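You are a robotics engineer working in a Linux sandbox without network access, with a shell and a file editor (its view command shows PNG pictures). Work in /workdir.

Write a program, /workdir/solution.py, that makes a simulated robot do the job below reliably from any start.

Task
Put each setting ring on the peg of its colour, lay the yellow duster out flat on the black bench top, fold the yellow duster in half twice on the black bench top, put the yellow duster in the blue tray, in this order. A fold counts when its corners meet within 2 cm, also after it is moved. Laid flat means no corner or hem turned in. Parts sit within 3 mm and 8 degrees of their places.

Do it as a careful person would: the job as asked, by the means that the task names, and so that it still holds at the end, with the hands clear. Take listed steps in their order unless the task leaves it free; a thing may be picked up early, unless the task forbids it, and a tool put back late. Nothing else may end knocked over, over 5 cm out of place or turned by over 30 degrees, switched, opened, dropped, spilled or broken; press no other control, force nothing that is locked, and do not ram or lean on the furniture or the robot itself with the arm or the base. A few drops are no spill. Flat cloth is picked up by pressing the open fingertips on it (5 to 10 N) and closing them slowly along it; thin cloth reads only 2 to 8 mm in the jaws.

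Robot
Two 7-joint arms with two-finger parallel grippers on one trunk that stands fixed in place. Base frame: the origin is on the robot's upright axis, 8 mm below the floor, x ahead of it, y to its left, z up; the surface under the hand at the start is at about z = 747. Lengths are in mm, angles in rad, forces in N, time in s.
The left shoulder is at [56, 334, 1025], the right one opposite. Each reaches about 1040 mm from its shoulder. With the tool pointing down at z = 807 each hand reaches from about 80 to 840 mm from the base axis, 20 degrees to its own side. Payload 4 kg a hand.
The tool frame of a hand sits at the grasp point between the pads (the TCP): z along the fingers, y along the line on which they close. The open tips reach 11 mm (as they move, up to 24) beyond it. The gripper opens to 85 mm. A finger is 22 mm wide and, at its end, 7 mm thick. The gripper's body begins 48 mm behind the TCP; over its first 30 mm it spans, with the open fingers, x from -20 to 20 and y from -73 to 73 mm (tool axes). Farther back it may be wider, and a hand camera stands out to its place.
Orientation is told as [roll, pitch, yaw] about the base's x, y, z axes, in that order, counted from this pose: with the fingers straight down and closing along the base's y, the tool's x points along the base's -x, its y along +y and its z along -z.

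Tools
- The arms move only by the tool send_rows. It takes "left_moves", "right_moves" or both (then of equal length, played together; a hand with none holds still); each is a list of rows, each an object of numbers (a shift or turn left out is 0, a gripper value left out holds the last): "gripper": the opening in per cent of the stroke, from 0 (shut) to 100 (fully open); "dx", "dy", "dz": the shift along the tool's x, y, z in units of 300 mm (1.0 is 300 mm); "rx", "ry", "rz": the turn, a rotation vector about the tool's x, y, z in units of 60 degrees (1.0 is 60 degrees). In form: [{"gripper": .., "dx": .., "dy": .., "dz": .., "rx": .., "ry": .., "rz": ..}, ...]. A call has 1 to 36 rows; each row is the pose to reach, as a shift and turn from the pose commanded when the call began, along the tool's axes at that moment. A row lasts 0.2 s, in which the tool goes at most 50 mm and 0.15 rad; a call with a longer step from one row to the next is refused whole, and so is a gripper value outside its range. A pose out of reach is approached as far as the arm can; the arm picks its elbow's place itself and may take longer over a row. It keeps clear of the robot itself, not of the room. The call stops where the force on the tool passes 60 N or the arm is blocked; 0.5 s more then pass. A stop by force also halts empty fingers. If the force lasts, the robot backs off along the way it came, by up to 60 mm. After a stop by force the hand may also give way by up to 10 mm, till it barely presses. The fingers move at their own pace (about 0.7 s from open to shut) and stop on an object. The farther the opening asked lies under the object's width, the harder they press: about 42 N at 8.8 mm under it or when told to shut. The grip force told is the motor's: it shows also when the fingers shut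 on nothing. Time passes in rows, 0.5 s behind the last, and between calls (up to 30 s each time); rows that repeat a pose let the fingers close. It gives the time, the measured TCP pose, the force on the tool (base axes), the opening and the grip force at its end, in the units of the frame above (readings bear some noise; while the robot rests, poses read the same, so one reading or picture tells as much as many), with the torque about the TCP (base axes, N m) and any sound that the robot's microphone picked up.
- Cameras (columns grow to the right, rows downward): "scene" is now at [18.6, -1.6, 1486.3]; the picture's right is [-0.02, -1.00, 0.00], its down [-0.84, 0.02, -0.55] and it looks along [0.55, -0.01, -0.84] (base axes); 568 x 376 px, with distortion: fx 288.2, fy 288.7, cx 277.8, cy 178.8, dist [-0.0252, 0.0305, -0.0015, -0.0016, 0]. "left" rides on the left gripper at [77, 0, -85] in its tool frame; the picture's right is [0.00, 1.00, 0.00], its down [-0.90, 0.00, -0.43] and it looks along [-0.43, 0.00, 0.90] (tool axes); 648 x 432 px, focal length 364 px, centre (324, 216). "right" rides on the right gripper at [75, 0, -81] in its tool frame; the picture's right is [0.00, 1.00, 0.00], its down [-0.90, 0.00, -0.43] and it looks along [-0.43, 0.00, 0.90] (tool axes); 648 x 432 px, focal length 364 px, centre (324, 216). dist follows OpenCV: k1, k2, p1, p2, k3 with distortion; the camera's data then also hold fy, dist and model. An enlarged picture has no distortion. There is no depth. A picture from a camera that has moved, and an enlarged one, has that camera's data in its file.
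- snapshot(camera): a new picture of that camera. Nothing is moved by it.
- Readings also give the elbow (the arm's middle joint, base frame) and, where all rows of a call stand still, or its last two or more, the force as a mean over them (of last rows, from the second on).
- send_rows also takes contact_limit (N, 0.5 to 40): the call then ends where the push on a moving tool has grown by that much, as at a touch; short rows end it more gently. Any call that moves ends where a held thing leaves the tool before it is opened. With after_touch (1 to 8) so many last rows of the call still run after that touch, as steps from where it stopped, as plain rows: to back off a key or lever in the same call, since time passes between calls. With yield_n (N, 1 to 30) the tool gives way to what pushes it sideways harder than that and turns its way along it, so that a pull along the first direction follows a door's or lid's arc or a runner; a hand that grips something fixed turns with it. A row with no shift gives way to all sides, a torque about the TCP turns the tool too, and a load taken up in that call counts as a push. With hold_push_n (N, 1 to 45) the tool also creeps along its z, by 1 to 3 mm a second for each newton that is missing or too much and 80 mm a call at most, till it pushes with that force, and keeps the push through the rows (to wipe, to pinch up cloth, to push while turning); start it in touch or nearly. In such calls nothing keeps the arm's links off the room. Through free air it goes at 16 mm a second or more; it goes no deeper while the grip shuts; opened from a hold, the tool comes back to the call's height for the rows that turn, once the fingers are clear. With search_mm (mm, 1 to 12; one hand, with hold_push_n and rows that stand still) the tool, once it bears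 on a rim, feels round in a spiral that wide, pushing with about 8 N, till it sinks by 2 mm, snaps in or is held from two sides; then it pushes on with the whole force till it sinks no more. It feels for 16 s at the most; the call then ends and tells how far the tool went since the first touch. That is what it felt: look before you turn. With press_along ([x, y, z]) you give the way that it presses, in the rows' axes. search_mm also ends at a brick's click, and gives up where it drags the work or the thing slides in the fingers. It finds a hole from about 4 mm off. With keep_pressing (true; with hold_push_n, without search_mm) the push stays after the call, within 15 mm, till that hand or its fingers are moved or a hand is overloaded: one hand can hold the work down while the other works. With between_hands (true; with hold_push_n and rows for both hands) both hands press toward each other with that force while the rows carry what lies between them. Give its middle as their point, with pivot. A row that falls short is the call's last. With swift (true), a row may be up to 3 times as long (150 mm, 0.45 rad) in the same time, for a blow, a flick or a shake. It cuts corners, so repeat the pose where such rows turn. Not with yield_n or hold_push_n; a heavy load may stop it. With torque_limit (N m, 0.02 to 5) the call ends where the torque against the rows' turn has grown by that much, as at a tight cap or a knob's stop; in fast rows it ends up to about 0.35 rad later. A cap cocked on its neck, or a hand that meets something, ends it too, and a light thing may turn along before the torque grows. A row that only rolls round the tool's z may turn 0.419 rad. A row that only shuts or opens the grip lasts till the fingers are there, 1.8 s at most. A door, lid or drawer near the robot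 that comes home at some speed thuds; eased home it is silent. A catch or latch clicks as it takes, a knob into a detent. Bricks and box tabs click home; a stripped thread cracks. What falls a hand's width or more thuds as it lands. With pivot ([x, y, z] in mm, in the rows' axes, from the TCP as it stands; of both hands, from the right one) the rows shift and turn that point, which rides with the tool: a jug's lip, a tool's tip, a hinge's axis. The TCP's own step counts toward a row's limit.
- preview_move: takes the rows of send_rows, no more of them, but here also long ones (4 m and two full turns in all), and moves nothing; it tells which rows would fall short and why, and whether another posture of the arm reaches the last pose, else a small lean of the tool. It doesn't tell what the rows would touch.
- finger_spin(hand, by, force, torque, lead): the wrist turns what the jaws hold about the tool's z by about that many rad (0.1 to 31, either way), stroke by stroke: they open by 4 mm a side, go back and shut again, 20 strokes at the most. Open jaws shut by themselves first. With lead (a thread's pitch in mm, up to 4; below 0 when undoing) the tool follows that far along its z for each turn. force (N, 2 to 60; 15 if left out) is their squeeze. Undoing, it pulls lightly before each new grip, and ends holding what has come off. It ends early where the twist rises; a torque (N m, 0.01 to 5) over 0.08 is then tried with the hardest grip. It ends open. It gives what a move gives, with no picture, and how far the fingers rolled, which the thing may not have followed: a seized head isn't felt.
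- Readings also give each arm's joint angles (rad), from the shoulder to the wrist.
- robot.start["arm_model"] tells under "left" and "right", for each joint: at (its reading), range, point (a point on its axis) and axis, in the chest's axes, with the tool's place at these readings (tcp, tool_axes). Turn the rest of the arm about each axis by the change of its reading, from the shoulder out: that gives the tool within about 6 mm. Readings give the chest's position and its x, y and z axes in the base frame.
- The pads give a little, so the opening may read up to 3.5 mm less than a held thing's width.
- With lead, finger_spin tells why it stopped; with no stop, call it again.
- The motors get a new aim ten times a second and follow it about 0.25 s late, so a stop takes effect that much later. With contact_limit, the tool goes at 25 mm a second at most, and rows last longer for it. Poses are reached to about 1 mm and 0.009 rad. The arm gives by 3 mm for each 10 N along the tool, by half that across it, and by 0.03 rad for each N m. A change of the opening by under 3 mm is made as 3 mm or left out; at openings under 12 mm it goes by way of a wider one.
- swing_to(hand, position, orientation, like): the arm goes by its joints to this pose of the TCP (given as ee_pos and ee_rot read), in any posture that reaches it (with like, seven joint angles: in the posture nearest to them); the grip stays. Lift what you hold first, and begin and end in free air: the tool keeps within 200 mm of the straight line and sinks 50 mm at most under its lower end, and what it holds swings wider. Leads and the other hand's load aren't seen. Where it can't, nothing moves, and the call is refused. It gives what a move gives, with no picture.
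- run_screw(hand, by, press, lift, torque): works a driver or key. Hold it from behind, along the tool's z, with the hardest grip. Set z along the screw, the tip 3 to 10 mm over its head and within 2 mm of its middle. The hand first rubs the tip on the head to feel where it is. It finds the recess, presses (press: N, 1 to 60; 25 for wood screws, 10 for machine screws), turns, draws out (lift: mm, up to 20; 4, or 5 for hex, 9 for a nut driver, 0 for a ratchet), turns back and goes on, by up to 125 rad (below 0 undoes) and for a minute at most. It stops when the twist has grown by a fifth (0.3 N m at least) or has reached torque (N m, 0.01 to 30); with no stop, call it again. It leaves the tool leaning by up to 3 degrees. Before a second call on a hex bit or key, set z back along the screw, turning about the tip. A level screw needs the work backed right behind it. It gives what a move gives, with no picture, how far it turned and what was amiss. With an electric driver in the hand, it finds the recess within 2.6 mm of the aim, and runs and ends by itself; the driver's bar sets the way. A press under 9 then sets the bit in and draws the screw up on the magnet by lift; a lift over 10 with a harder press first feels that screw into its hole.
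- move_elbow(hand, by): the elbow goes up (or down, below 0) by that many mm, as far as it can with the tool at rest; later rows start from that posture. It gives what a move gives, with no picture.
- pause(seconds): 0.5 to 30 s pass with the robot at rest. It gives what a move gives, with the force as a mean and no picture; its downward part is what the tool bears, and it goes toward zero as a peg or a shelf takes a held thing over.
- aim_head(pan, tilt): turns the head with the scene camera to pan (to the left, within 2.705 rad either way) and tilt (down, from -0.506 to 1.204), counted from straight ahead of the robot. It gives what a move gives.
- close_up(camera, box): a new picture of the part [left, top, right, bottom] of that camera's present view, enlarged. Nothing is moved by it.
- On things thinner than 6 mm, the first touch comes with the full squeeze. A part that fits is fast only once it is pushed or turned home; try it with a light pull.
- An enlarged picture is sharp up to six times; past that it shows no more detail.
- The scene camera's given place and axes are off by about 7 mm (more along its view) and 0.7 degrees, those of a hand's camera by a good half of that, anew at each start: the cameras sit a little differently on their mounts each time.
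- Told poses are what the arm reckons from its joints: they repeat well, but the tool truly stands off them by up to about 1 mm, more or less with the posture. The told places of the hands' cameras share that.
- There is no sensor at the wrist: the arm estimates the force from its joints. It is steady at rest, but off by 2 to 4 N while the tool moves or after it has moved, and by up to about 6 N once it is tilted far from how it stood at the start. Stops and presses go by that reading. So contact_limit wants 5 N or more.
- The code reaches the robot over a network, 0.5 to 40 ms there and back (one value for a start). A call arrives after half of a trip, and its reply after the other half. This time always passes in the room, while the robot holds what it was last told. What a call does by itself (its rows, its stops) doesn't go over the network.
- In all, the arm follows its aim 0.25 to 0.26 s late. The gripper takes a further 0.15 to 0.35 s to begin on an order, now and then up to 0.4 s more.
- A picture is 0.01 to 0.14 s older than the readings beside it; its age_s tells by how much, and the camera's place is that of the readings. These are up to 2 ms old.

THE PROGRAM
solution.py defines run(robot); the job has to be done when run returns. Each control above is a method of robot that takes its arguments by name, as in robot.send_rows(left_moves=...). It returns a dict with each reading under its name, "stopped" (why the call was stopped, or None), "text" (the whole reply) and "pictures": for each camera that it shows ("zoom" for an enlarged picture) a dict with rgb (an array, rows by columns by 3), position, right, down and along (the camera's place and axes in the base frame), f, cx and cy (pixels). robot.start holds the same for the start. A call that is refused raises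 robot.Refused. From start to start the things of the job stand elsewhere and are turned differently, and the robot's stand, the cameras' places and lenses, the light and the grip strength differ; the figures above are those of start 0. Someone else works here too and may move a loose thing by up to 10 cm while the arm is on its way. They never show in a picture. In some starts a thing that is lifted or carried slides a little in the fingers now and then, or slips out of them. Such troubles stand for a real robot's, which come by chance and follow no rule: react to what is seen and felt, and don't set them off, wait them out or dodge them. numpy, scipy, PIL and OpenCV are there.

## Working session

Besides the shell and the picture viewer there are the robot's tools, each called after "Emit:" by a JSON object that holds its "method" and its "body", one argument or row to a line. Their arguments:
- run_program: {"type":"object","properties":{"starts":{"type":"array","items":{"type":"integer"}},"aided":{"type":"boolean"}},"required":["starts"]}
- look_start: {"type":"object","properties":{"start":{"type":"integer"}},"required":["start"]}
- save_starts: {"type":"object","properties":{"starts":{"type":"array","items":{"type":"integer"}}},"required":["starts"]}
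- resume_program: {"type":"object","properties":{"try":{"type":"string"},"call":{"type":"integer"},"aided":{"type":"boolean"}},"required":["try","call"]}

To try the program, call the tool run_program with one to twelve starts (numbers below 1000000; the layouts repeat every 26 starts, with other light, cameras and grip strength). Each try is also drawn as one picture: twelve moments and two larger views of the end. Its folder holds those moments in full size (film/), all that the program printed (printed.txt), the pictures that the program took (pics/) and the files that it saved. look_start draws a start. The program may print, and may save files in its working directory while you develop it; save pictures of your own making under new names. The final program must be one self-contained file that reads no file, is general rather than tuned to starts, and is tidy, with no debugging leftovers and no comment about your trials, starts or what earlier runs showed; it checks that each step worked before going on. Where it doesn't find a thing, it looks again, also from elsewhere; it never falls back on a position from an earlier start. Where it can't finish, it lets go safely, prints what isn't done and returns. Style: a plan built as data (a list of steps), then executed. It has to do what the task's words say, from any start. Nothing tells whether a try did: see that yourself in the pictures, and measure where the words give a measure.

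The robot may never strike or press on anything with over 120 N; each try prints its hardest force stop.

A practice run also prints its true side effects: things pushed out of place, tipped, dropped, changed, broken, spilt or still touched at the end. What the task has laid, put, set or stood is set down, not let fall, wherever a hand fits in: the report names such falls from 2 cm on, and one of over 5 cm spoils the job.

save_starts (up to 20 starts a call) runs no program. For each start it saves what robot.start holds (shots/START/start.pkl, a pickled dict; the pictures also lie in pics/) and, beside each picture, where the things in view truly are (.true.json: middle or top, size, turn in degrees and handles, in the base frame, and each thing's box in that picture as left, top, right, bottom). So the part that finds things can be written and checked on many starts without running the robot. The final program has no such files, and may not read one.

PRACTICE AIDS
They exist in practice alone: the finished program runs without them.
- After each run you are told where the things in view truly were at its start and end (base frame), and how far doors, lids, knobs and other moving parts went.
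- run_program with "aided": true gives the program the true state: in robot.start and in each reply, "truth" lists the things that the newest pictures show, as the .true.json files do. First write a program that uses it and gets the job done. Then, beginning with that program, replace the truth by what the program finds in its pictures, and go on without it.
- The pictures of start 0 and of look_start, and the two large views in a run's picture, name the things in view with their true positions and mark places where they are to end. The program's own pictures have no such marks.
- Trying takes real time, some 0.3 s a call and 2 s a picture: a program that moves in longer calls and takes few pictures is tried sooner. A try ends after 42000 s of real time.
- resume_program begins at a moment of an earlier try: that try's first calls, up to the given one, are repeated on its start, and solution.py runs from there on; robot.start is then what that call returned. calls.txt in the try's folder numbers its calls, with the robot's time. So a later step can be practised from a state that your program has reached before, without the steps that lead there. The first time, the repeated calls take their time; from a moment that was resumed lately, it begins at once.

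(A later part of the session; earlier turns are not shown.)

```bash
cd /workdir && cat src/70_cloth.py src/75_flat.py
```

```text
# ---------------------------------------------------------------------------------------------
# Seeing the duster
# ---------------------------------------------------------------------------------------------

class Shape:
    """The duster's outline as one picture shows it."""

    def __init__(self, plan, mask):
        self.plan, self.mask, self.area = plan, mask, plan.area(mask)
        cells = max(cv2.findContours(mask.astype(np.uint8), cv2.RETR_EXTERNAL,
                                     cv2.CHAIN_APPROX_NONE)[0], key=len)[:, 0]
        self.outline = plan.grid[cells[:, 1], cells[:, 0]]
        self.hull, self.box = hull_of(self.outline), box_round(self.outline)
        self.middle = self.box.mean(axis=0)
        self.corners = largest_quadrangle(self.hull)
        self.side = np.sqrt(cv2.contourArea(np.float32(self.corners)))

    def outermost(self, way, among=slice(None)):
        points = self.outline[among]
        return points[(points @ way).argmax()]

    def around(self, xy, radius):
        """The share of the way round a point that is cloth, and the way to that cloth."""
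        ways = toward(np.linspace(0, 2 * np.pi, 120, endpoint=False)).T
        cloth = self.plan.sample(self.mask.astype(np.float32), (xy + radius * ways)[None])[0]
        return cloth.mean(), unit(cloth @ ways)

    def bluntness(self, xy):
        """By how many degrees the outline at a point differs from a square corner."""
        return np.mean([abs(360 * self.around(xy, radius)[0] - 90) for radius in (12, 25, 50)])

    def waviness(self, a, b):
        """How far the outline strays from the straight line between two of its points."""
        return max(abs(gap([self.outline], xy)) for xy in np.linspace(a, b, 20))

    def facing(self, way):
        """The corners anticlockwise, beginning with the two whose side faces that way."""
        turns = [np.roll(self.corners, -i, axis=0) for i in range(4)]
        return max(turns, key=lambda c: unit(c[1] - c[0]) @ left_of(toward(way)))

    def frame(self, way):
        """The rectangle that fits the middle parts of the four sides: its middle, the direction
        of its side nearest to the heading `way`, its length that way and its width."""
        corners, ends = self.facing(way), []
        for a, b in zip(corners, np.roll(corners, -1, axis=0)):
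            along, inward = (self.outline - a) @ (b - a) / dist(a, b) ** 2, left_of(unit(b - a))
            depth = (self.outline - a) @ inward
            ends.append([a + share * (b - a) + inward * np.median(depth[(abs(along - share) < 0.17) & (depth < 60)])
                         for share in (0.27, 0.73)])
        (far, left, near, right), runs = np.mean(ends, axis=1), np.diff(ends, axis=1)[:, 0]
        ahead = unit(runs[3] - runs[1] + left_of(runs[2] - runs[0]))
        middle = (far + near) @ ahead / 2 * ahead + (left + right) @ left_of(ahead) / 2 * left_of(ahead)
        return middle, ahead, (far - near) @ ahead, (left - right) @ left_of(ahead)

    def ledge(self, corner, along, inward):
        """How far lower layers stick out at the side that runs from a corner: the hem that lies
        on them shows as a thin dark line."""
        runs, depths = np.arange(24.0, 64.0), np.arange(-16.0, 48.0, 0.5)
        strip, view = corner + runs[:, None, None] * along + depths[:, None] * inward, self.plan.view
        green = cv2.remap(view.rgb[..., 1], np.float32(view.pixels(strip, self.plan.z)), None, cv2.INTER_LINEAR)
        dark = ndimage.gaussian_filter1d(np.log(green + 5), 1.6, axis=1, order=2)
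        rim = hem = np.median(depths[(self.plan.sample(np.float32(self.mask), strip) > 0.5).argmax(axis=1)])
        rows, columns = np.indices(dark.shape)
        for slant in np.arange(-0.6, 0.61, 0.04):
            lines = ndimage.map_coordinates(dark, [rows, columns + slant * (rows - rows.mean())], order=1)
            hem = depths[np.percentile(lines, 35, axis=0) > 2.6 * np.median(np.abs(dark))].max(initial=hem)
        return hem - rim

    def corner_gap(self, way):
        """How far apart the stacked corners that point toward a heading are seen to lie."""
        corner, after, _, before = np.roll(self.corners, -(self.corners @ toward(way)).argmax(), axis=0)
        one, other = unit(after - corner), unit(before - corner)
        return 1.15 * np.hypot(self.ledge(corner, one, left_of(one)), self.ledge(corner, other, -left_of(other)))

    def overhang(self, length, width):
        """By how much the outline exceeds a size; a top layer that hides the others does that."""
        return (np.linalg.norm(length_and_width(self.box), axis=1) - (length, width)).max()

    def is_rectangle(self, length, width, slack):
        sides = np.linalg.norm(self.corners - np.roll(self.corners, 1, axis=0), axis=1)
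        misfit = min(np.abs(sides - wanted * 2).max() for wanted in ([length, width], [width, length]))
        blunt = max(min(dist(c, b) for c in self.corners) for b in self.box)
        wavy = max(map(self.waviness, self.corners, np.roll(self.corners, 1, axis=0)))
        DBG('  rect', sides, 'misfit', misfit, 'blunt', blunt, 'wavy', wavy, 'area', self.area / length / width)
        return misfit < slack and blunt < 1.3 * slack and wavy < 0.8 * slack


def largest_quadrangle(hull):
    points = cv2.approxPolyDP(np.float32(hull), 0.7, True)[:, 0].astype(float)
    points = np.repeat(points, 1 if len(points) > 3 else 4, axis=0)
    quads = points[np.array(list(itertools.combinations(range(len(points)), 4)))]
    one, other = quads[:, 2] - quads[:, 0], quads[:, 3] - quads[:, 1]
    return quads[(one[:, 0] * other[:, 1] - one[:, 1] * other[:, 0]).argmax()]


def cloth_in(bench, plan):
    """What is yellow, with the duller shades that border on it."""
    yellow, dull = plan.coloured("yellow"), plan.coloured("warm")
    if "stand" in bench.outlines:
        foot = bench.outlines["stand"]
        top = [plan.view.lifted(xy, bench.z + BLOCK_HEIGHT, plan.z) for xy in foot]
        stand = plan.inside(hull_of([*foot, *top]))
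        yellow, dull = yellow & ~stand, dull & ~plan.shaped(stand, cv2.MORPH_DILATE, 16)
    yellow = plan.shaped(yellow, cv2.MORPH_OPEN, 4)
    grown = ndimage.binary_dilation(yellow, iterations=int(12 * plan.scale), mask=dull | yellow)
    return ndimage.binary_fill_holes(plan.shaped(grown, cv2.MORPH_CLOSE, 4))


def look_at_duster(bench, middle, half):
    view = bench.eyes.close("scene", middle, bench.z, half + 15)
    plan = Plan(view, middle, half + 70, bench.z + 2)
    for mask in plan.patches(cloth_in(bench, plan), 6000)[:1]:
        shape = Shape(plan, mask)
        bench.outlines["duster"] = shape.hull
        SHOW(shape)
        return shape
    raise Setback("the yellow duster is out of sight")


def find_duster(bench):
    """Looks at the whole duster with the hands out of the way."""
    bench.rest()
    for pan, tilt in (HEAD_AIM, (0.0, 0.7), (0.6, 0.95), (-0.6, 0.95)):
        bench.aim(pan, tilt)
        plan = Plan(bench.eyes.whole("scene"), (620, 0), 620, bench.z + 2, 0.4)
        for patch in plan.patches(cloth_in(bench, plan), 6000)[:1]:
            middle, half = cv2.minEnclosingCircle(np.float32(plan.grid[patch]))
            return look_at_duster(bench, np.array(middle), half)
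    raise Setback("the yellow duster was not found")


# ---------------------------------------------------------------------------------------------
# Handling the duster
# ---------------------------------------------------------------------------------------------

Station = namedtuple("Station", "xy height way lean")


def finger_room(bench, xy):
    """How far a place is from the stand and from the tray's rim."""
    return min(gap([bench.outlines["stand"]], xy), abs(gap([bench.outlines["tray"]], xy)))


def choose_grips(bench, spots, orders=None, turns=(0.0,), swing=0.0):
    """Shares out the spots (a place and the heading of the ridge to raise there) among the hands,
    which are to turn by `swing` afterwards. Returns the pose in which each hand pinches; None if
    the arms cannot do it."""
    def choices(hand, xy, ridge):
        for flip, turn, lean in itertools.product((0, np.pi), turns, np.linspace(-0.6, 0.6, 9)):
            yaw = wound(hand, xy, ridge + flip + turn)
            p = tip_pose(xy, bench.z + 11 * abs(np.sin(lean)), yaw, lean * toward(yaw))
            reach = min(ease(hand, p), ease(hand, shifted(p, dz=CLEAR_HEIGHT)), bench.arms.wall_room(p))
            if reach > 0:
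                twist = abs(yaw + swing - easy_yaw(hand, xy))
                yield comfort(reach) - 150 * abs(lean) - 90 * abs(turn) - 3 * twist, p

    best, grips = -np.inf, None
    if min(finger_room(bench, xy) for xy, _ in spots) < 20:
        return None
    for order in orders or itertools.permutations(HANDS, len(spots)):
        for picks in itertools.product(*(choices(h, *spot) for h, spot in zip(order, spots))):
            merit, poses = sum(m for m, _ in picks), {h: p for h, (_, p) in zip(order, picks)}
            if merit > best:
                room = min(apart(poses), apart({h: shifted(p, dz=LARGEST_SIDE / 2) for h, p in poses.items()}))
                merit += comfort(room + 15) + 0.05 * min(room - 100, 0)
                if merit > best and room > 0:
                    best, grips = merit, poses
    return grips


def check_unmoved(bench, name, colour, height):
    """Makes sure that nothing of a thing shows outside the outline by which the hands are led."""
    outline, z = bench.outlines[name], bench.z + height
    middle, half = box_round(outline).mean(axis=0), np.ptp(outline, axis=0).max() / 2 + 100
    plan = Plan(bench.eyes.close("scene", middle, z, half), middle, half, z, 0.7)
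    strayed = plan.coloured(colour) & ~plan.shaped(plan.inside(outline), cv2.MORPH_DILATE, 16 + 2 * height)
    strayed &= ~plan.shaped(plan.inside(bench.outlines["stand"]), cv2.MORPH_DILATE, 60)
    for point, inward in bench.edges:
        strayed &= (plan.grid - point) @ inward > 0
    DBG('  strayed', plan.area(strayed))
    if plan.patches(strayed, 400 + 50 * height):
        raise Setback(f"the {name} is no longer where it was seen")


def touch_down(bench, grips, span):
    """Presses the fingertips, `span` apart, on the cloth."""
    if grips is None:
        raise Spoilt("the duster lies out of the hands' reach")
    DBG('  grips', *[(h, tip_of(p)[:2], np.degrees(p[3:])) for h, p in grips.items()], apart(grips))
    arms = bench.arms
    bench.go({h: shifted(p, dz=50) for h, p in grips.items()}, opening=span)
    for hand in grips:
        arms.raise_elbow(hand)
    arms.follow({h: [shifted(p, dz=30), shifted(p, dz=2)] for h, p in grips.items()}, step=5, contact_limit=9)
    check_unmoved(bench, "duster", "yellow", 2)
    if any(arms.position(h)[2] > p[2] + 27 for h, p in grips.items()):
        raise Setback("the fingers met something above the cloth")
    arms.grip(grips, span, span, span, hold_push_n=PRESS)


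def leaving(at):
    """The stations by which open fingers leave the edge that they have laid down."""
    return [at._replace(xy=at.xy + 45 * np.tan(at.lean) * toward(at.way), height=height)
            for height in (at.height + 45, CLEAR_HEIGHT)]


class Carry:
    """Hands that hold the duster and lead it, as one, along the heading `way`."""

    def __init__(self, bench, hands, way):
        self.bench, self.arms, self.way = bench, bench.arms, way
        grips = {h: self.arms.pose(h) for h in hands}
        tips = {h: tip_of(p)[:2] for h, p in grips.items()}
        self.start = np.mean(list(tips.values()), axis=0)
        self.aside = {h: (xy - self.start) @ left_of(toward(way)) for h, xy in tips.items()}
        self.yaws = {h: p[3] - way for h, p in grips.items()}
        self.splay = self.toe = 0.0

    @property
    def span(self):
        return np.ptp(list(self.aside.values()))

    def widen(self, span):
        self.aside = {h: np.sign(aside) * span / 2 for h, aside in self.aside.items()}

    def stretch(self, at, most):
        """Moves the hands apart till the cloth between them is taut, and eases it again."""
        if self.span < most:
            self.widen(most)
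            self.through(at, step=3, contact_limit=7)
            self.widen(dist(*(tip_of(self.arms.pose(h)) for h in HANDS)) - 12)
            DBG('  span', self.span)

    def poses(self, at):
        """The hands' poses at a station, and how well they suit the arms."""
        ahead, left = toward(at.way), left_of(toward(at.way))
        for splay in np.arange(0, self.splay + 0.01, 0.05):
            found = {h: within_reach(h, at.xy + aside * left, self.bench.z + at.height,
                                     at.way + self.yaws[h] - self.toe * np.sign(aside),
                                     at.lean * ahead + splay * np.sign(aside) * left)
                     for h, aside in self.aside.items()}
            poses = {h: p for h, (_, p) in found.items()}
            if not self.splay or apart(poses) > 15:
                break
        room = min(apart(poses) + 20, *map(self.arms.wall_room, poses.values()))
        return poses, sum(merit for merit, _ in found.values()) + comfort(room)

    def through(self, *stations, step=30, **options):
        poses = [self.poses(at)[0] for at in stations]
        self.arms.follow({h: [p[h] for p in poses] for h in self.aside}, step=step, slack=45, **options)
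        self.way = stations[-1].way
        if min(map(self.arms.width, self.aside)) < EMPTY:
            raise Setback("the duster slipped out of the fingers")

    def let_go(self, at, opening=34):
        self.arms.grip(list(self.aside), opening)
        self.bench.put_back = None
        clear = [self.poses(station)[0] for station in leaving(at)]
        self.arms.follow({h: [p[h] for p in clear] for h in self.aside})


def runway(bench, length, lead, lean, middle, way):
    """The stations by which cloth that hangs `length` long is laid round `middle`, with the hands
    ending `lead` beyond it. The hem is first drawn over the bench's front edge, which combs out
    its corners, or else brushed along the top."""
    end, uphill = middle + lead * toward(way), bench.front[1] @ toward(way)
    if uphill > 0.8:
        outside = (bench.onto_bench(end) + 30 + 60 * lean) / uphill
        opening = (outside, 1.05 * length + 10), (outside, 0.62 * length), (35, 25 + 0.05 * length)
    else:
        opening = (1.25 * length + 28, 1.05 * length + 5), (0.75 * length + 13, 0.78 * length), (0.1 * length, 0.12 * length + 3)
    return [Station(end - back * toward(way), height, way, lean) for back, height in (*opening, (0, 14))]


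def roominess(bench, middles, way, length, width):
    """A score for each of these middles: how clear of other things cloth would lie round it."""
    fine, coarse = np.linspace(-0.5, 0.5, 25), np.linspace(-0.4, 0.4, 7)
    under = np.vstack([grid_of(fine, (-0.5, 0.5)), grid_of((-0.5, 0.5), fine), grid_of(coarse, coarse)])
    points = middles[:, None] + under * (length, width) @ [toward(way), left_of(toward(way))]
    free = bench.room("duster")(points).min(axis=1)
    return comfort(free - 5) + 10 * np.minimum(free - 5, 0)


def choose_runway(carry, length, width, stations_for, way, turn):
    """Where to lay the hanging cloth: clear of other things, within reach, and as near to the
    middle of the workplace and to the heading `way` as that allows."""
    middles = grid_of(range(320, 700, 8), range(-280, 380, 10))
    options = []
    for off in np.arange(-turn, turn + 0.05, 0.1):
        brushed = roominess(carry.bench, middles - 40 * toward(way + off), way + off, length, width)
        merit = (roominess(carry.bench, middles, way + off, length, width) + 0.1 * brushed
                 - 40 * abs(off) - 0.06 * np.linalg.norm(middles - WORK_PLACE, axis=1))
        options += [(merit[i], way + off, middles[i]) for i in np.argsort(-merit)[np.arange(20) ** 2]]
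    best, stations = -np.inf, None
    for merit, way, middle in sorted(options, key=lambda option: -option[0])[:500]:
        if merit > best:
            trial = stations_for(middle, way)
            merit += carry.poses(trial[0])[1] / 2 + min(carry.poses(at)[1] for at in (trial[-1], *leaving(trial[-1])))
            if merit > best:
                best, stations = merit, trial
    DBG('  runway', stations[-1].xy, np.degrees(stations[-1].way), best)
    return stations


def free_middle(bench):
    """The middle of a part of the workplace that has room for the duster."""
    middles = grid_of(range(380, 560, 20), range(-200, 200, 20))
    merit = roominess(bench, middles, 0, 300, 300) - 0.1 * np.linalg.norm(middles - WORK_PLACE, axis=1)
    return middles[merit.argmax()]


def lay_aside(bench):
    """Lays whatever cloth the hands still hold down on the bench."""
    arms = bench.arms
    held = {h: arms.pose(h) for h in HANDS if arms.holds(h)}
    for hand in set(HANDS) - set(held):
        bench.go({hand: REST[hand]}, opening=34)
    if held:
        *xy, height = np.mean([tip_of(p) for p in held.values()], axis=0) - bench.z * UP
        middle = free_middle(bench)
        way = [(middle - [130, 0], height), (middle + [min(height, 300) / 2, 0], 35)] if height > 75 else [(xy, 35)]
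        arms.follow({h: [within_reach(h, tip_of(p)[:2] + to - xy, bench.z + up, p[3], p[4:])[1] for to, up in way]
                     for h, p in held.items()}, step=25, slack=80)
        arms.grip(list(held), 34)
    bench.put_back = None


def bite_again(arms, hands):
    """Eases and shuts again the fingers that a kink in the cloth props open."""
    before = dict.fromkeys(hands, np.inf)
    for _ in range(3):
        before = {h: arms.width(h) for h in before if arms.width(h) > ONE_RIDGE and abs(arms.width(h) - before[h]) > 0.5}
        if before:
            arms.grip(before, 13, 0, 0)
            DBG('  bite', *before.items(), [arms.width(h) for h in hands])


def take_up(bench, grips, way, span, layers=1):
    """Pinches up ridges of cloth by closing the pressed fingertips along it."""
    touch_down(bench, grips, span)
    bench.arms.grip(grips, *np.arange(span, 12, -9), 0, 0, 0, hold_push_n=PRESS)
    if layers == 1:
        bite_again(bench.arms, grips)
    DBG('  pinch', [bench.arms.width(h) for h in grips])
    if min(map(bench.arms.width, grips)) < EMPTY:
        bench.arms.grip(grips, span)
        bench.misses += 1
        raise Setback("the fingers did not catch the cloth")
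    bench.put_back, bench.misses = partial(lay_aside, bench), 0
    return Carry(bench, grips, way)


# ---------------------------------------------------------------------------------------------
# Laying the duster flat
# ---------------------------------------------------------------------------------------------

HANGING = Station(np.array([520.0, 0.0]), LARGEST_SIDE + 20, 0.0, 0.0)
ANY_TURN = (0.0, 0.4, -0.4, 0.8, -0.8, 1.2, -1.2)
FAR_PATS = 0.0, [(54, 14), (40, 36), (40, 14), (26, 14), (11, 12)]
NEAR_PATS = np.pi, [(40, 14), (26, 36), (26, 14), (11, 58), (11, 36), (11, 12)]
SKIM = (0, 2), (0, 2), (42, 2), (42, -2), (42, -2), (42, 20)
EAR = 24.0


def is_flat(bench, shape, slack):
    clear = gap([shape.hull], np.vstack(bench.others("duster"))) > -6 and gap(bench.others("duster"), shape.hull) > -6
    return clear and shape.side > 0.945 * LARGEST_SIDE and shape.is_rectangle(shape.side, shape.side, slack)


def is_heap(shape):
    return shape.side < 0.7 * LARGEST_SIDE


def front_of_heap(shape):
    """The left and right ends of the pleated edge that a heap turns to the robot."""
    grid, right = shape.plan.grid, shape.outermost(unit([-1, -0.6]))
    spacing = np.linalg.norm(shape.outline - right, axis=1)
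    left = shape.outermost(unit([-1, 0.25]), (spacing > min(80, 0.8 * spacing.max())) & (spacing < 180))
    out, across = left_of(unit(left - right)), unit(left - right)
    whole = shape.plan.shaped(shape.mask, cv2.MORPH_CLOSE, 10)
    parts = shape.plan.patches(whole & ((grid - right) @ out > -40), 0)
    edge = grid[np.any([part for part in parts if ((grid[part] - left) @ across).min() < 5], axis=0)]
    return edge[(edge @ (out + across)).argmax()], right


def spots_behind(shape, first, second, back, inset):
    """Where a line that runs `back` mm behind two points of the outline enters and leaves the
    cloth, each moved in by `inset`."""
    along = unit(second - first)
    reach = np.arange(-12, dist(first, second) + 12)
    inward = unit(shape.plan.grid[shape.mask].mean(axis=0) - (first + second) / 2)
    line = first + back * inward + reach[:, None] * along
    on_cloth = line[shape.plan.sample(np.float32(shape.mask), line[None])[0] > 0.5]
    return [(on_cloth[0] + inset * along, heading(along)), (on_cloth[-1] - inset * along, heading(along))]


def hem_merit(shape, facing):
    """How much the side that faces that way looks like a hem between two free corners: its
    length, less something for blunt ends."""
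    a, b = shape.facing(facing)[:2]
    DBG('  hem', np.degrees(facing), dist(a, b), shape.bluntness(a), shape.bluntness(b), shape.waviness(a, b))
    return dist(a, b) - sum(6 * max(shape.bluntness(end) - 14, 0) for end in (a, b))


def fetch(bench, shape):
    """Drags the duster with one hand to where there is room for both."""
    middle, plan = free_middle(bench), shape.plan
    inner = plan.grid[::8, ::8][plan.shaped(shape.mask, cv2.MORPH_ERODE, 50)[::8, ::8]]
    xy = max(inner, key=lambda xy: 10 * min(finger_room(bench, xy), 45) - dist(xy, middle))
    way = heading(middle - shape.middle)
    carry = take_up(bench, choose_grips(bench, [(xy, way + np.pi / 2)], turns=ANY_TURN), way, 44)
    goal = Station(carry.start + middle - shape.middle, 20, way, 0)
    carry.through(Station(carry.start, 90, way, 0), goal._replace(height=90), goal)
    carry.let_go(goal)


def hang_up(bench, shape, grips):
    """Lifts the duster in front of the robot, with the cloth between the hands drawn out."""
    way = heading(left_of(tip_of(grips["right"]) - tip_of(grips["left"])))
    carry = take_up(bench, grips, way, 38)
    carry.splay = 0.7
    carry.through(Station(carry.start, 70, way, 0), step=20)
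    carry.through(Station((carry.start + HANGING.xy) / 2, 280, way / 2, 0), HANGING)
    carry.stretch(HANGING, LARGEST_SIDE - 40)
    SHOW(bench.eyes.close("scene", HANGING.xy, bench.z + 280, 250))
    return carry


def open_out(bench, carry):
    """Draws the hanging duster onto the bench over its front edge, till the two corners that come
    last lie free."""
    stations_for = partial(runway, bench, LARGEST_SIDE, LARGEST_SIDE / 2 - 50, 0)
    stations = choose_runway(carry, LARGEST_SIDE - 40, LARGEST_SIDE - 30, stations_for, heading(bench.front[1]), 0.3)
    trailing = stations[-1].way + np.pi
    for carry.toe, enough in ((0.0, 280), (-0.5, 240), (-0.2, 0)):
        carry.through(HANGING, *stations)
        if hem_merit(look_at_duster(bench, stations[-1].xy + 130 * toward(trailing), 250), trailing) > enough:
            break
    carry.let_go(stations[-1])


def lay_out(bench):
    """Lays the duster, which hangs by one hem, down toward the robot."""
    outward = heading(-bench.front[1])
    carry = Carry(bench, HANDS, outward)
    stations_for = partial(runway, bench, LARGEST_SIDE - 24, LARGEST_SIDE / 2 - 34, -0.3)
    stations = choose_runway(carry, LARGEST_SIDE - 8, LARGEST_SIDE - 8, stations_for, outward, 0.3)
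    down = stations[-1]._replace(height=4, lean=0)
    carry.through(*stations, down)
    carry.let_go(down, 44)


def pat_hem(bench, shape, facing, places):
    """Pats out the kinks that pinches have left near the two corners of a side. The places are
    given by how far they lie behind that side and in from its ends."""
    arms, ends = bench.arms, shape.facing(facing)[:2]
    inward = left_of(unit(ends[1] - ends[0]))
    grips = choose_grips(bench, spots_behind(shape, *ends, *places[0]), turns=(0.0, 0.4, -0.4))
    if not grips:
        return
    touch_down(bench, grips, 0)
    down = {hand: arms.pose(hand) for hand in HANDS}
    arms.rise(HANDS, 18)
    for back, inset in np.diff(places, axis=0):
        for hand, p in down.items():
            to_middle = left_of(inward) * np.sign((ends.mean(axis=0) - p[:2]) @ left_of(inward))
            down[hand] = shifted(p, back * inward + inset * to_middle)
            arms.raise_elbow(hand)
        arms.follow({h: [shifted(p, dz=up) for up in (18, 8, 0, 0, 16, 18)] for h, p in down.items()})


def open_ears(bench, shape, corners):
    """Skims outward over those of the corners whose tip is bent in. Returns the outline afterwards."""
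    arms, skimmed = bench.arms, False
    for xy in corners:
        out = unit(xy - shape.middle)
        rim = shape.outline[(shape.outline - shape.outermost(out)) @ out > -7].mean(axis=0)
        grips = shape.bluntness(xy) > EAR and choose_grips(bench, [(rim - 32 * out, heading(left_of(out)))])
        if grips:
            DBG('  ear', xy, shape.bluntness(xy))
            touch_down(bench, grips, 0)
            down, skimmed = {hand: arms.pose(hand) for hand in grips}, True
            arms.rise(grips, 8)
            arms.follow({h: [shifted(p, reach * out, up) for reach, up in SKIM] for h, p in down.items()}, step=6)
            bench.rest()
    return find_duster(bench) if skimmed else shape


def pat_corners(bench, shape):
    """Pats all four corners flat, a second time if need be, and returns the outline afterwards."""
    shape = open_ears(bench, shape, shape.corners)
    for _ in range(2):
        for facing, places in (FAR_PATS, NEAR_PATS):
            with contextlib.suppress(Setback):
                pat_hem(bench, shape, facing, places)
            shape = find_duster(bench)
        shape = open_ears(bench, shape, shape.corners)
        if is_flat(bench, shape, 9):
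            break
    return shape


def sides_to_take(shape, opened):
    """The pairs of points by which the duster might be lifted, the most promising first. After an
    opening that is the side that came last."""
    if opened:
        return [shape.facing(np.pi)[:2]]
    if is_heap(shape):
        return [front_of_heap(shape)]
    facings = {np.pi: 25, np.pi / 2: 0, -np.pi / 2: 0}
    return [shape.facing(way)[:2] for way in sorted(facings, key=lambda way: -hem_merit(shape, way) - facings[way])]


def lay_flat(bench):
    """Opens the duster out till two opposite hems have shown their whole length, and then lays
    it out. If they stay equally short, a third hem is turned in; the duster is then laid out as
    it is and taken from the side."""
    openings, span = 0, 0.0
    for attempt in range(12):
        shape = find_duster(bench)
        if not openings and is_flat(bench, shape, 23):
            shape = pat_corners(bench, shape)
            if is_flat(bench, shape, max(10.5, 7 + attempt)):
                bench.duster_side = max(shape.frame(0)[2:])
                return
        if openings and dist(*shape.facing(np.pi)[:2]) > LARGEST_SIDE - 35:
            shape = open_ears(bench, shape, shape.facing(np.pi)[:2])
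        hem = hem_merit(shape, np.pi)
        whole = openings and min(span + 20, hem) > LARGEST_SIDE - 20 - 15 * min(openings, 6)
        ready = whole or (openings > 1 and hem > 230 and abs(span + 26 - hem) < 15)
        back = 14 if ready else 40 if openings else 33
        choices = (choose_grips(bench, spots_behind(shape, *ends, back, 11 + 12 * bench.misses), turns=ANY_TURN)
                   for ends in sides_to_take(shape, openings))
        grips = next(filter(None, choices), None)
        if not grips:
            fetch(bench, shape)
            continue
        carry = hang_up(bench, shape, grips)
        if ready:
            lay_out(bench)
        else:
            open_out(bench, carry)
        openings, span = 0 if ready else openings + 1, carry.span
    raise Setback("the duster does not lie flat yet")
```

```bash
cd /workdir && cat src/78_fold.py src/80_plan.py src/dev.py tools/full.sh
```

```text
# ---------------------------------------------------------------------------------------------
# Folding the duster and putting it away
# ---------------------------------------------------------------------------------------------

Pinch = namedtuple("Pinch", "inset span behind layers")

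FIRST_FOLD = Pinch(inset=10, span=38, behind=2.0, layers=1)
SECOND_FOLD = Pinch(inset=31, span=68, behind=-1.0, layers=2)


def take_by_middle(bench, shape, ways, pinch):
    """Pinches the cloth on its middle line across the first of these headings that the arms can
    manage. Hems stand up a little, and so seem to lie farther off than they do."""
    for way in ways:
        middle, ahead, _, width = shape.frame(way)
        DBG('  frame', middle, ahead * 1000, _, width, bench.duster_side)
        middle = middle - [2.5, 0] - pinch.behind * ahead
        aside = (width / 2 - pinch.inset) * left_of(ahead)
        spots = [(middle + side * aside, heading(aside)) for side in (1, -1)]
        grips = choose_grips(bench, spots, swing=ways[0] - way)
        if grips:
            return take_up(bench, grips, heading(ahead), pinch.span, pinch.layers)
    fetch(bench, shape)
    raise Spoilt("the duster had to be brought within reach")


def fold(bench, carry, length, width, laid_way, lean):
    """Lifts cloth by its middle line and lays it down, folded, behind that line, which then
    faces about the heading `laid_way`."""
    stations = choose_runway(carry, length, width,
                             partial(runway, bench, length, length / 2 - 22, lean), laid_way, 0.6)
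    carry.through(Station(carry.start, 60, carry.way, 0), Station(carry.start, length + 10, carry.way, 0),
                  *stations)
    carry.let_go(stations[-1])
    bench.crease = carry.way


def corners_meet(shape, length, width, ways):
    """Whether the cloth has that size and the corners stacked toward these headings meet, with
    something to spare for what is still to be done with it."""
    apart_by = max(shape.overhang(length, width) - 1, *map(shape.corner_gap, ways))
    DBG('  meet', shape.overhang(length, width), *map(shape.corner_gap, ways))
    return shape.is_rectangle(length, width, 26) and apart_by < CORNERS_MEET - 7


def fold_once(bench):
    side, shape = bench.duster_side, find_duster(bench)
    if not is_flat(bench, shape, 22):
        raise Spoilt("the duster no longer lies flat")
    carry = take_by_middle(bench, shape, (-np.pi / 2, 0.0), FIRST_FOLD)
    fold(bench, carry, side / 2, side, -np.pi / 2, 0.17)
    if not corners_meet(find_duster(bench), side, side / 2, bench.crease + np.pi * np.array([0.75, 1.25])):
        raise Spoilt("the corners of the first fold do not meet")


def fold_again(bench):
    side, shape = bench.duster_side, find_duster(bench)
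    if not shape.is_rectangle(side, side / 2, 28):
        raise Spoilt("the first fold has come apart")
    carry = take_by_middle(bench, shape, [bench.crease + np.pi / 2], SECOND_FOLD)
    fold(bench, carry, side / 2, side / 2, heading(bench.front[1]), 0.5)
    if not corners_meet(find_duster(bench), side / 2, side / 2, [bench.crease + 0.75 * np.pi]):
        raise Spoilt("the corners of the second fold do not meet")


def take_by_closed_corner(bench, shape, hand):
    """Pinches the folded duster where both creases meet, for there a pull acts on all layers."""
    corner = shape.outermost(toward(bench.crease - np.pi / 4))
    way, back = heading(corner - shape.middle), 17 + 6 * min(bench.misses, 3)
    spot = corner - back * toward(way), way
    return take_up(bench, choose_grips(bench, [spot], [[hand]], (0.0, 0.3, -0.3)), way, 2 * back + 12, 4)


def way_into_tray(carry, shape):
    """The stations by which the folded duster is slid to the tray and drawn in over a corner."""
    tray = carry.bench.outlines["tray"]
    middle = tray.mean(axis=0)
    diagonal = max(tray - middle, key=lambda half: half @ (toward(carry.way) + unit(middle - carry.start)))
    ahead, way = unit(diagonal), carry.way + wrap(heading(diagonal) - carry.way)
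    rim, end = middle - diagonal + 12 * ahead, middle + (dist(carry.start, shape.middle) - 2) * ahead
    slide = rim - min(60, (rim - carry.start) @ ahead - 10) * ahead - carry.start
    swerve = wrap(heading(slide) - way) * min(np.linalg.norm(slide) / 300, 0.8)
    return [Station(carry.start + 0.1 * slide, 10, carry.way, 0),
            Station(carry.start + 0.5 * slide, 10, way + swerve, 0),
            Station(carry.start + slide, 12, way + swerve / 2, 0),
            Station(rim - 25 * ahead, 48, way + swerve / 3, 0),
            Station(rim + 25 * ahead, 44, way + swerve / 5, 0),
            Station(end - 35 * ahead, 42, way, 0), Station(end, 35, way, 0), Station(end, 15, way, 0)]


def slide_into_tray(bench, shape):
    carry = take_by_closed_corner(bench, shape, nearer_hand(bench.outlines["tray"].mean(axis=0)))
    stations = way_into_tray(carry, shape)
    for part in (stations[:2], stations[2:4], stations[4:7], stations[7:]):
        check_unmoved(bench, "tray", "blue", TRAY_HEIGHT)
        carry.through(*part, step=20)
        bench.crease = carry.way + np.pi / 4
    carry.let_go(stations[-1], 44)


def put_in_tray(bench):
    side = bench.duster_side / 2
    for moved in (False, True):
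        find_tray(bench)
        shape = find_duster(bench)
        DBG('  meet', shape.corner_gap(bench.crease + 0.75 * np.pi))
        if not shape.is_rectangle(side, side, 38) or shape.corner_gap(bench.crease + 0.75 * np.pi) > CORNERS_MEET - 2:
            raise Spoilt("the folds have come apart")
        DBG('  in tray', max(gap([bench.outlines["tray"]], xy) for xy in shape.hull))
        if max(gap([bench.outlines["tray"]], xy) for xy in shape.hull) < 0:
            return
        if moved:
            raise Setback("the duster does not lie within the tray")
        slide_into_tray(bench, shape)


# ---------------------------------------------------------------------------------------------
# The plan
# ---------------------------------------------------------------------------------------------

Step = namedtuple("Step", "aim action tries rests_on", defaults=(3, None))

LAY_FLAT = Step("lay the duster out flat", lay_flat, 10)
STEPS = [
    Step("move the hands out of the way", get_ready),
    Step("measure the bench's height", feel_bench),
    Step("find the pegs", find_stand),
    Step("find the duster", find_duster),
    Step("find the tray", find_tray),
    Step("find the rings", find_rings),
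    *(Step(f"put the {colour} ring on its peg", partial(put_ring, colour=colour), 7) for colour in COLOURS),
    Step("fit the head's camera to the hand's", calibrate_head),
    LAY_FLAT,
    Step("fold the duster in half", fold_once, 6, LAY_FLAT),
    Step("fold the duster in half again", fold_again, 8, LAY_FLAT),
    Step("put the duster in the tray", put_in_tray, 6, LAY_FLAT),
    Step("see that the rings are still on their pegs", check_rings),
]


def let_go_safely(bench):
    """Sets down what the hands hold, opens them a little and takes them out of the way."""
    arms = bench.arms
    for _ in range(3):
        if bench.put_back:
            with contextlib.suppress(Setback):
                bench.put_back()
    bench.put_back = None
    for hand in filter(arms.holds, HANDS):
        with contextlib.suppress(Setback):
            arms.rise([hand], bench.level(5) - arms.position(hand)[2], step=5, contact_limit=8)
        arms.grip([hand], arms.width(hand) + 25)
    with contextlib.suppress(Setback):
        bench.rest()


def execute(bench, steps):
    """Takes the steps in order; repeats one that fails, after the one it rests on if need be."""
    at, failures = 0, Counter()
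    while at < len(steps):
        step = steps[at]
        try:
            DBG('STEP', step.aim, bench)
            step.action(bench)
            at, failures[step.aim] = at + 1, 0
        except (Setback, ValueError, IndexError, cv2.error) as trouble:
            DBG('SETBACK', trouble)
            print(f"Could not {step.aim} this time: {trouble}")
            let_go_safely(bench)
            failures[step.aim] += 1
            if isinstance(trouble, Spoilt) and step.rests_on:
                at = steps.index(step.rests_on)
            if failures[step.aim] >= step.tries:
                print("Not done: " + "; ".join(step.aim for step in steps[at:]))
                return
    print("All steps are done.")


def run(robot):
    execute(Bench(robot), STEPS)

# ---- development harness (not part of the final program) ----
import time, pickle
A=np.array; rad=np.radians; DEV=None; MOST=760
np.set_printoptions(precision=1,suppress=True,linewidth=200)
class Dev:
    def __init__(s,robot,verbose=True):
        s._r=robot; s.Refused=robot.Refused; s.n=0; s.start=robot.start; s.T={}; s.v=verbose; s.log=open('log.txt','w'); s.cam=None; s.t0=time.time()
        if 'left_ee_pos' not in s.start: s.start=s.pause(seconds=0.5)
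        s.note(s.start); globals()['DEV']=s; s.shapes=[]
    def note(s,o):
        for x in o.get('truth',[]): s.T[x['name']]=x
    def say(s,*a):
        print(*a,file=s.log,flush=True)
        if s.v: print(*a)
    def __getattr__(s,name):
        def f(**k):
            t=time.time()
            try: o=getattr(s._r,name)(**k)
            except s._r.Refused as e:
                s.say('>> REFUSED',name,e); raise
            s.n+=1; s.note(o)
            if s.n>MOST: raise SystemExit('dev guard')
            if 'left_ee_pos' in o:
                ex=[l for l in o['text'].split('\n') if not l.startswith(('t:','left_','right_','chest','head pan','left joints','right joints'))]
                nr=len(k.get('left_moves',k.get('right_moves',[])))
                s.say('>>',s.n,name[:5],nr,f"{time.time()-t:.0f}s t{o['t']}",*[f"| {h[0]} {o[h+'_ee_pos']} y{np.degrees(o[h+'_ee_rot'][2]):.0f} F{o.get(h+'_mean force',o[h+'_contact_force'])} w{o[h+'_width']} e{o[h+'_elbow'][1]:.0f} j{o[h+'_joint angles'][6]:.1f}" for h in HANDS if h+'_moves' in k or k.get('hand')==h or name=='pause'],*[e[:160] for e in ex])
            else: print('>>',s.n,name,k if name!='preview_move' else '',file=s.log,flush=True)
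            return o
        return f
    def see(s,P=None,r=220,name='',cam='scene'):
        if P is None or s.cam is None or cam!='scene':
            o=s.snapshot(camera=cam); c=o['pictures'][cam]
            if cam=='scene': s.cam=c
        else: c=s.cam
        if P is not None:
            d=A(P,float)-c['position']; z=d@c['along']; u=c['cx']+c['f']*(d@c['right'])/z; v=c['cy']+c['f']*(d@c['down'])/z
            H,W=c['rgb'].shape[:2]; h=min(r*c['f']/z,H/2); w=min(h*1.5,W/2); u=np.clip(u,w,W-w); v=np.clip(v,h,H-h)
            o=s.close_up(camera=cam,box=[int(u-w),int(v-h),int(u+w),int(v+h)]); c=o['pictures']['zoom']
        cv2.imwrite(f'v{s.n:03d}_{name}.png',c['rgb'][:,:,::-1]); s.tell(name); return c
    def tell(s,name=''):
        d=s.T.get('yellow duster')
        if d: s.say('   duster',name,A(d['own_corners']).astype(int).tolist(),'open',d['lies_open'],'top',d['top_z'],{k:v for k,v in d.items() if k not in('name','centre','corners','own_corners','lies_open','top_z')} or '')
    @property
    def C(s): return A(s.T['yellow duster']['own_corners'])[:,:2]
    @property
    def z(s): return s.T['black bench top']['top'][2]
PARK={'left':pose((330,400),1030,np.pi),'right':pose((330,-400),1030,np.pi)}
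def home(a):
    for h in HANDS:
        a.call('swing_to',hand=h,position=list(PARK[h][:3]),orientation=[0,0,float(np.pi)],like=[-0.25,0.15,0,1.9,0,1.1,0])
def park(a): a.follow({h:[PARK[h]] for h in HANDS})
def DBG(*a):
    if a[0]=='STEP':
        if a[1].startswith(('lay','pat','fold','put the duster')): save_state(DEV,a[2])
        a=a[:2]
    if a[0]=='SETBACK':
        print('#',DEV.n,end=' ')
        if not isinstance(a[1],Setback): import traceback; print(traceback.format_exc()[-600:])
    np.set_printoptions(precision=1,suppress=True,linewidth=200,legacy='1.25')
    f=lambda x: round(float(x),2) if isinstance(x,(float,np.floating)) else tuple(map(f,x)) if isinstance(x,tuple) else x
    t=' '.join(str(f(x)) for x in a).replace('array(','').replace('])',']')
    print(f'#{DEV.n}',t,file=DEV.log,flush=True)
def spread(r):
    C=A(r.T['yellow duster']['own_corners']); return [int(dist(C[i],C[j])) for i,j in ((0,1),(1,2),(2,3),(3,0),(0,2),(1,3))]
def SHOW(x):
    r=DEV
    if isinstance(x,View): cv2.imwrite(f'w{r.n:03d}.png',np.uint8(np.clip(x.rgb,0,255))[:,:,::-1]); return
    v=x.plan.view; im=np.uint8(np.clip(v.rgb,0,255))[:,:,::-1].copy(); z=x.plan.z
    for u in v.pixels(x.outline[::4],z): cv2.circle(im,tuple(np.round(u).astype(int)),0,(255,0,255),1)
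    for u in v.pixels(x.corners,z): cv2.circle(im,tuple(np.round(u).astype(int)),6,(0,255,0),1)
    d=r.T.get('yellow duster')
    if d:
        for i,c in enumerate(d['own_corners']):
            u=v.pixels(c[:2],c[2]).astype(int); cv2.circle(im,tuple(u),2,(0,0,255),-1); cv2.putText(im,str(i),tuple(u+6),0,0.5,(255,255,255),1)
        cv2.putText(im,f"{d['lies_open']} {spread(r)}",(65,im.shape[0]-8),0,0.7,(255,255,255),1); DBG('TRUE',d['lies_open'],spread(r),A(d['own_corners']).astype(int).tolist())
    cv2.imwrite(f'v{r.n:03d}.png',im)
    r.shapes.append(dict(n=r.n,rgb=np.uint8(np.clip(v.rgb,0,255)),place=v.place,axes=v.axes,lens=v.lens,z=z,outline=x.outline,truth=d)); pickle.dump(r.shapes,open('shapes.pkl','wb'))

KEEP=('z','front','outlines','pegs','ring_hand','head','duster_side','crease','edges','radii','seated')
def save_state(r,b):
    import base64
    d={k:getattr(b,k) for k in KEEP if hasattr(b,k)}; d['pegs']={c:tuple(p) for c,p in b.pegs.items()}; d['errors']=b.eyes.errors
    open(f'state{r.n:03d}.txt','w').write(base64.b64encode(pickle.dumps(d)).decode())
def load_state(r,text):
    import base64
    d=pickle.loads(base64.b64decode(text)); r.start=dict(r.start,pictures={}); b=Bench(r)
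    for c,e in d.pop('errors').items(): b.eyes.errors[c][:]=e
    d['pegs']={c:Round(*p) for c,p in d['pegs'].items()}; b.__dict__.update(d); p,n=b.edges[-1]; b.arms.wall=p-30*n,n
    for c in ('scene',*HANDS): b.eyes.whole(c)
    return b
def layers(r,way):
    C=A(r.T['yellow duster']['own_corners']); D=C-C.mean(0); return np.round(np.c_[D[:,:2]@toward(way),D[:,:2]@left_of(toward(way)),D[:,2]]).astype(int).tolist()
def snap(b,cam,name=''):
    v=b.eyes.whole(cam); cv2.imwrite(f'w{DEV.n:03d}{name}.png',np.uint8(np.clip(v.rgb,0,255))[:,:,::-1])
def side_cam(b,hand,xy,frm,d=200):
    # a low sideways look with a hand camera from heading frm
    seat,sight=b.eyes.seat(hand); p=pose(xy,b.z,wound(hand,xy,frm+np.pi),0.75*toward(frm)); p[:3]-=axes_of(p)@(seat+d*sight); p[2]=max(p[2],b.level(25)); b.go({hand:p},opening=85); b.eyes.whole(hand)
def zoom(b,cam,xy,half,h=10): SHOW(b.eyes.close(cam,xy,b.z+h,half))
def variant():
    import os
    for k in range(100):
        try: os.close(os.open(f'/tmp/variant_{k}',os.O_CREAT|os.O_EXCL)); return k
        except FileExistsError: pass
#!/bin/bash
/workdir/tools/exp.sh <<'X'
def run(robot):
    r=Dev(robot,False); b=Bench(r); execute(b,STEPS)
    if r.T: print(spread(r))
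X
```

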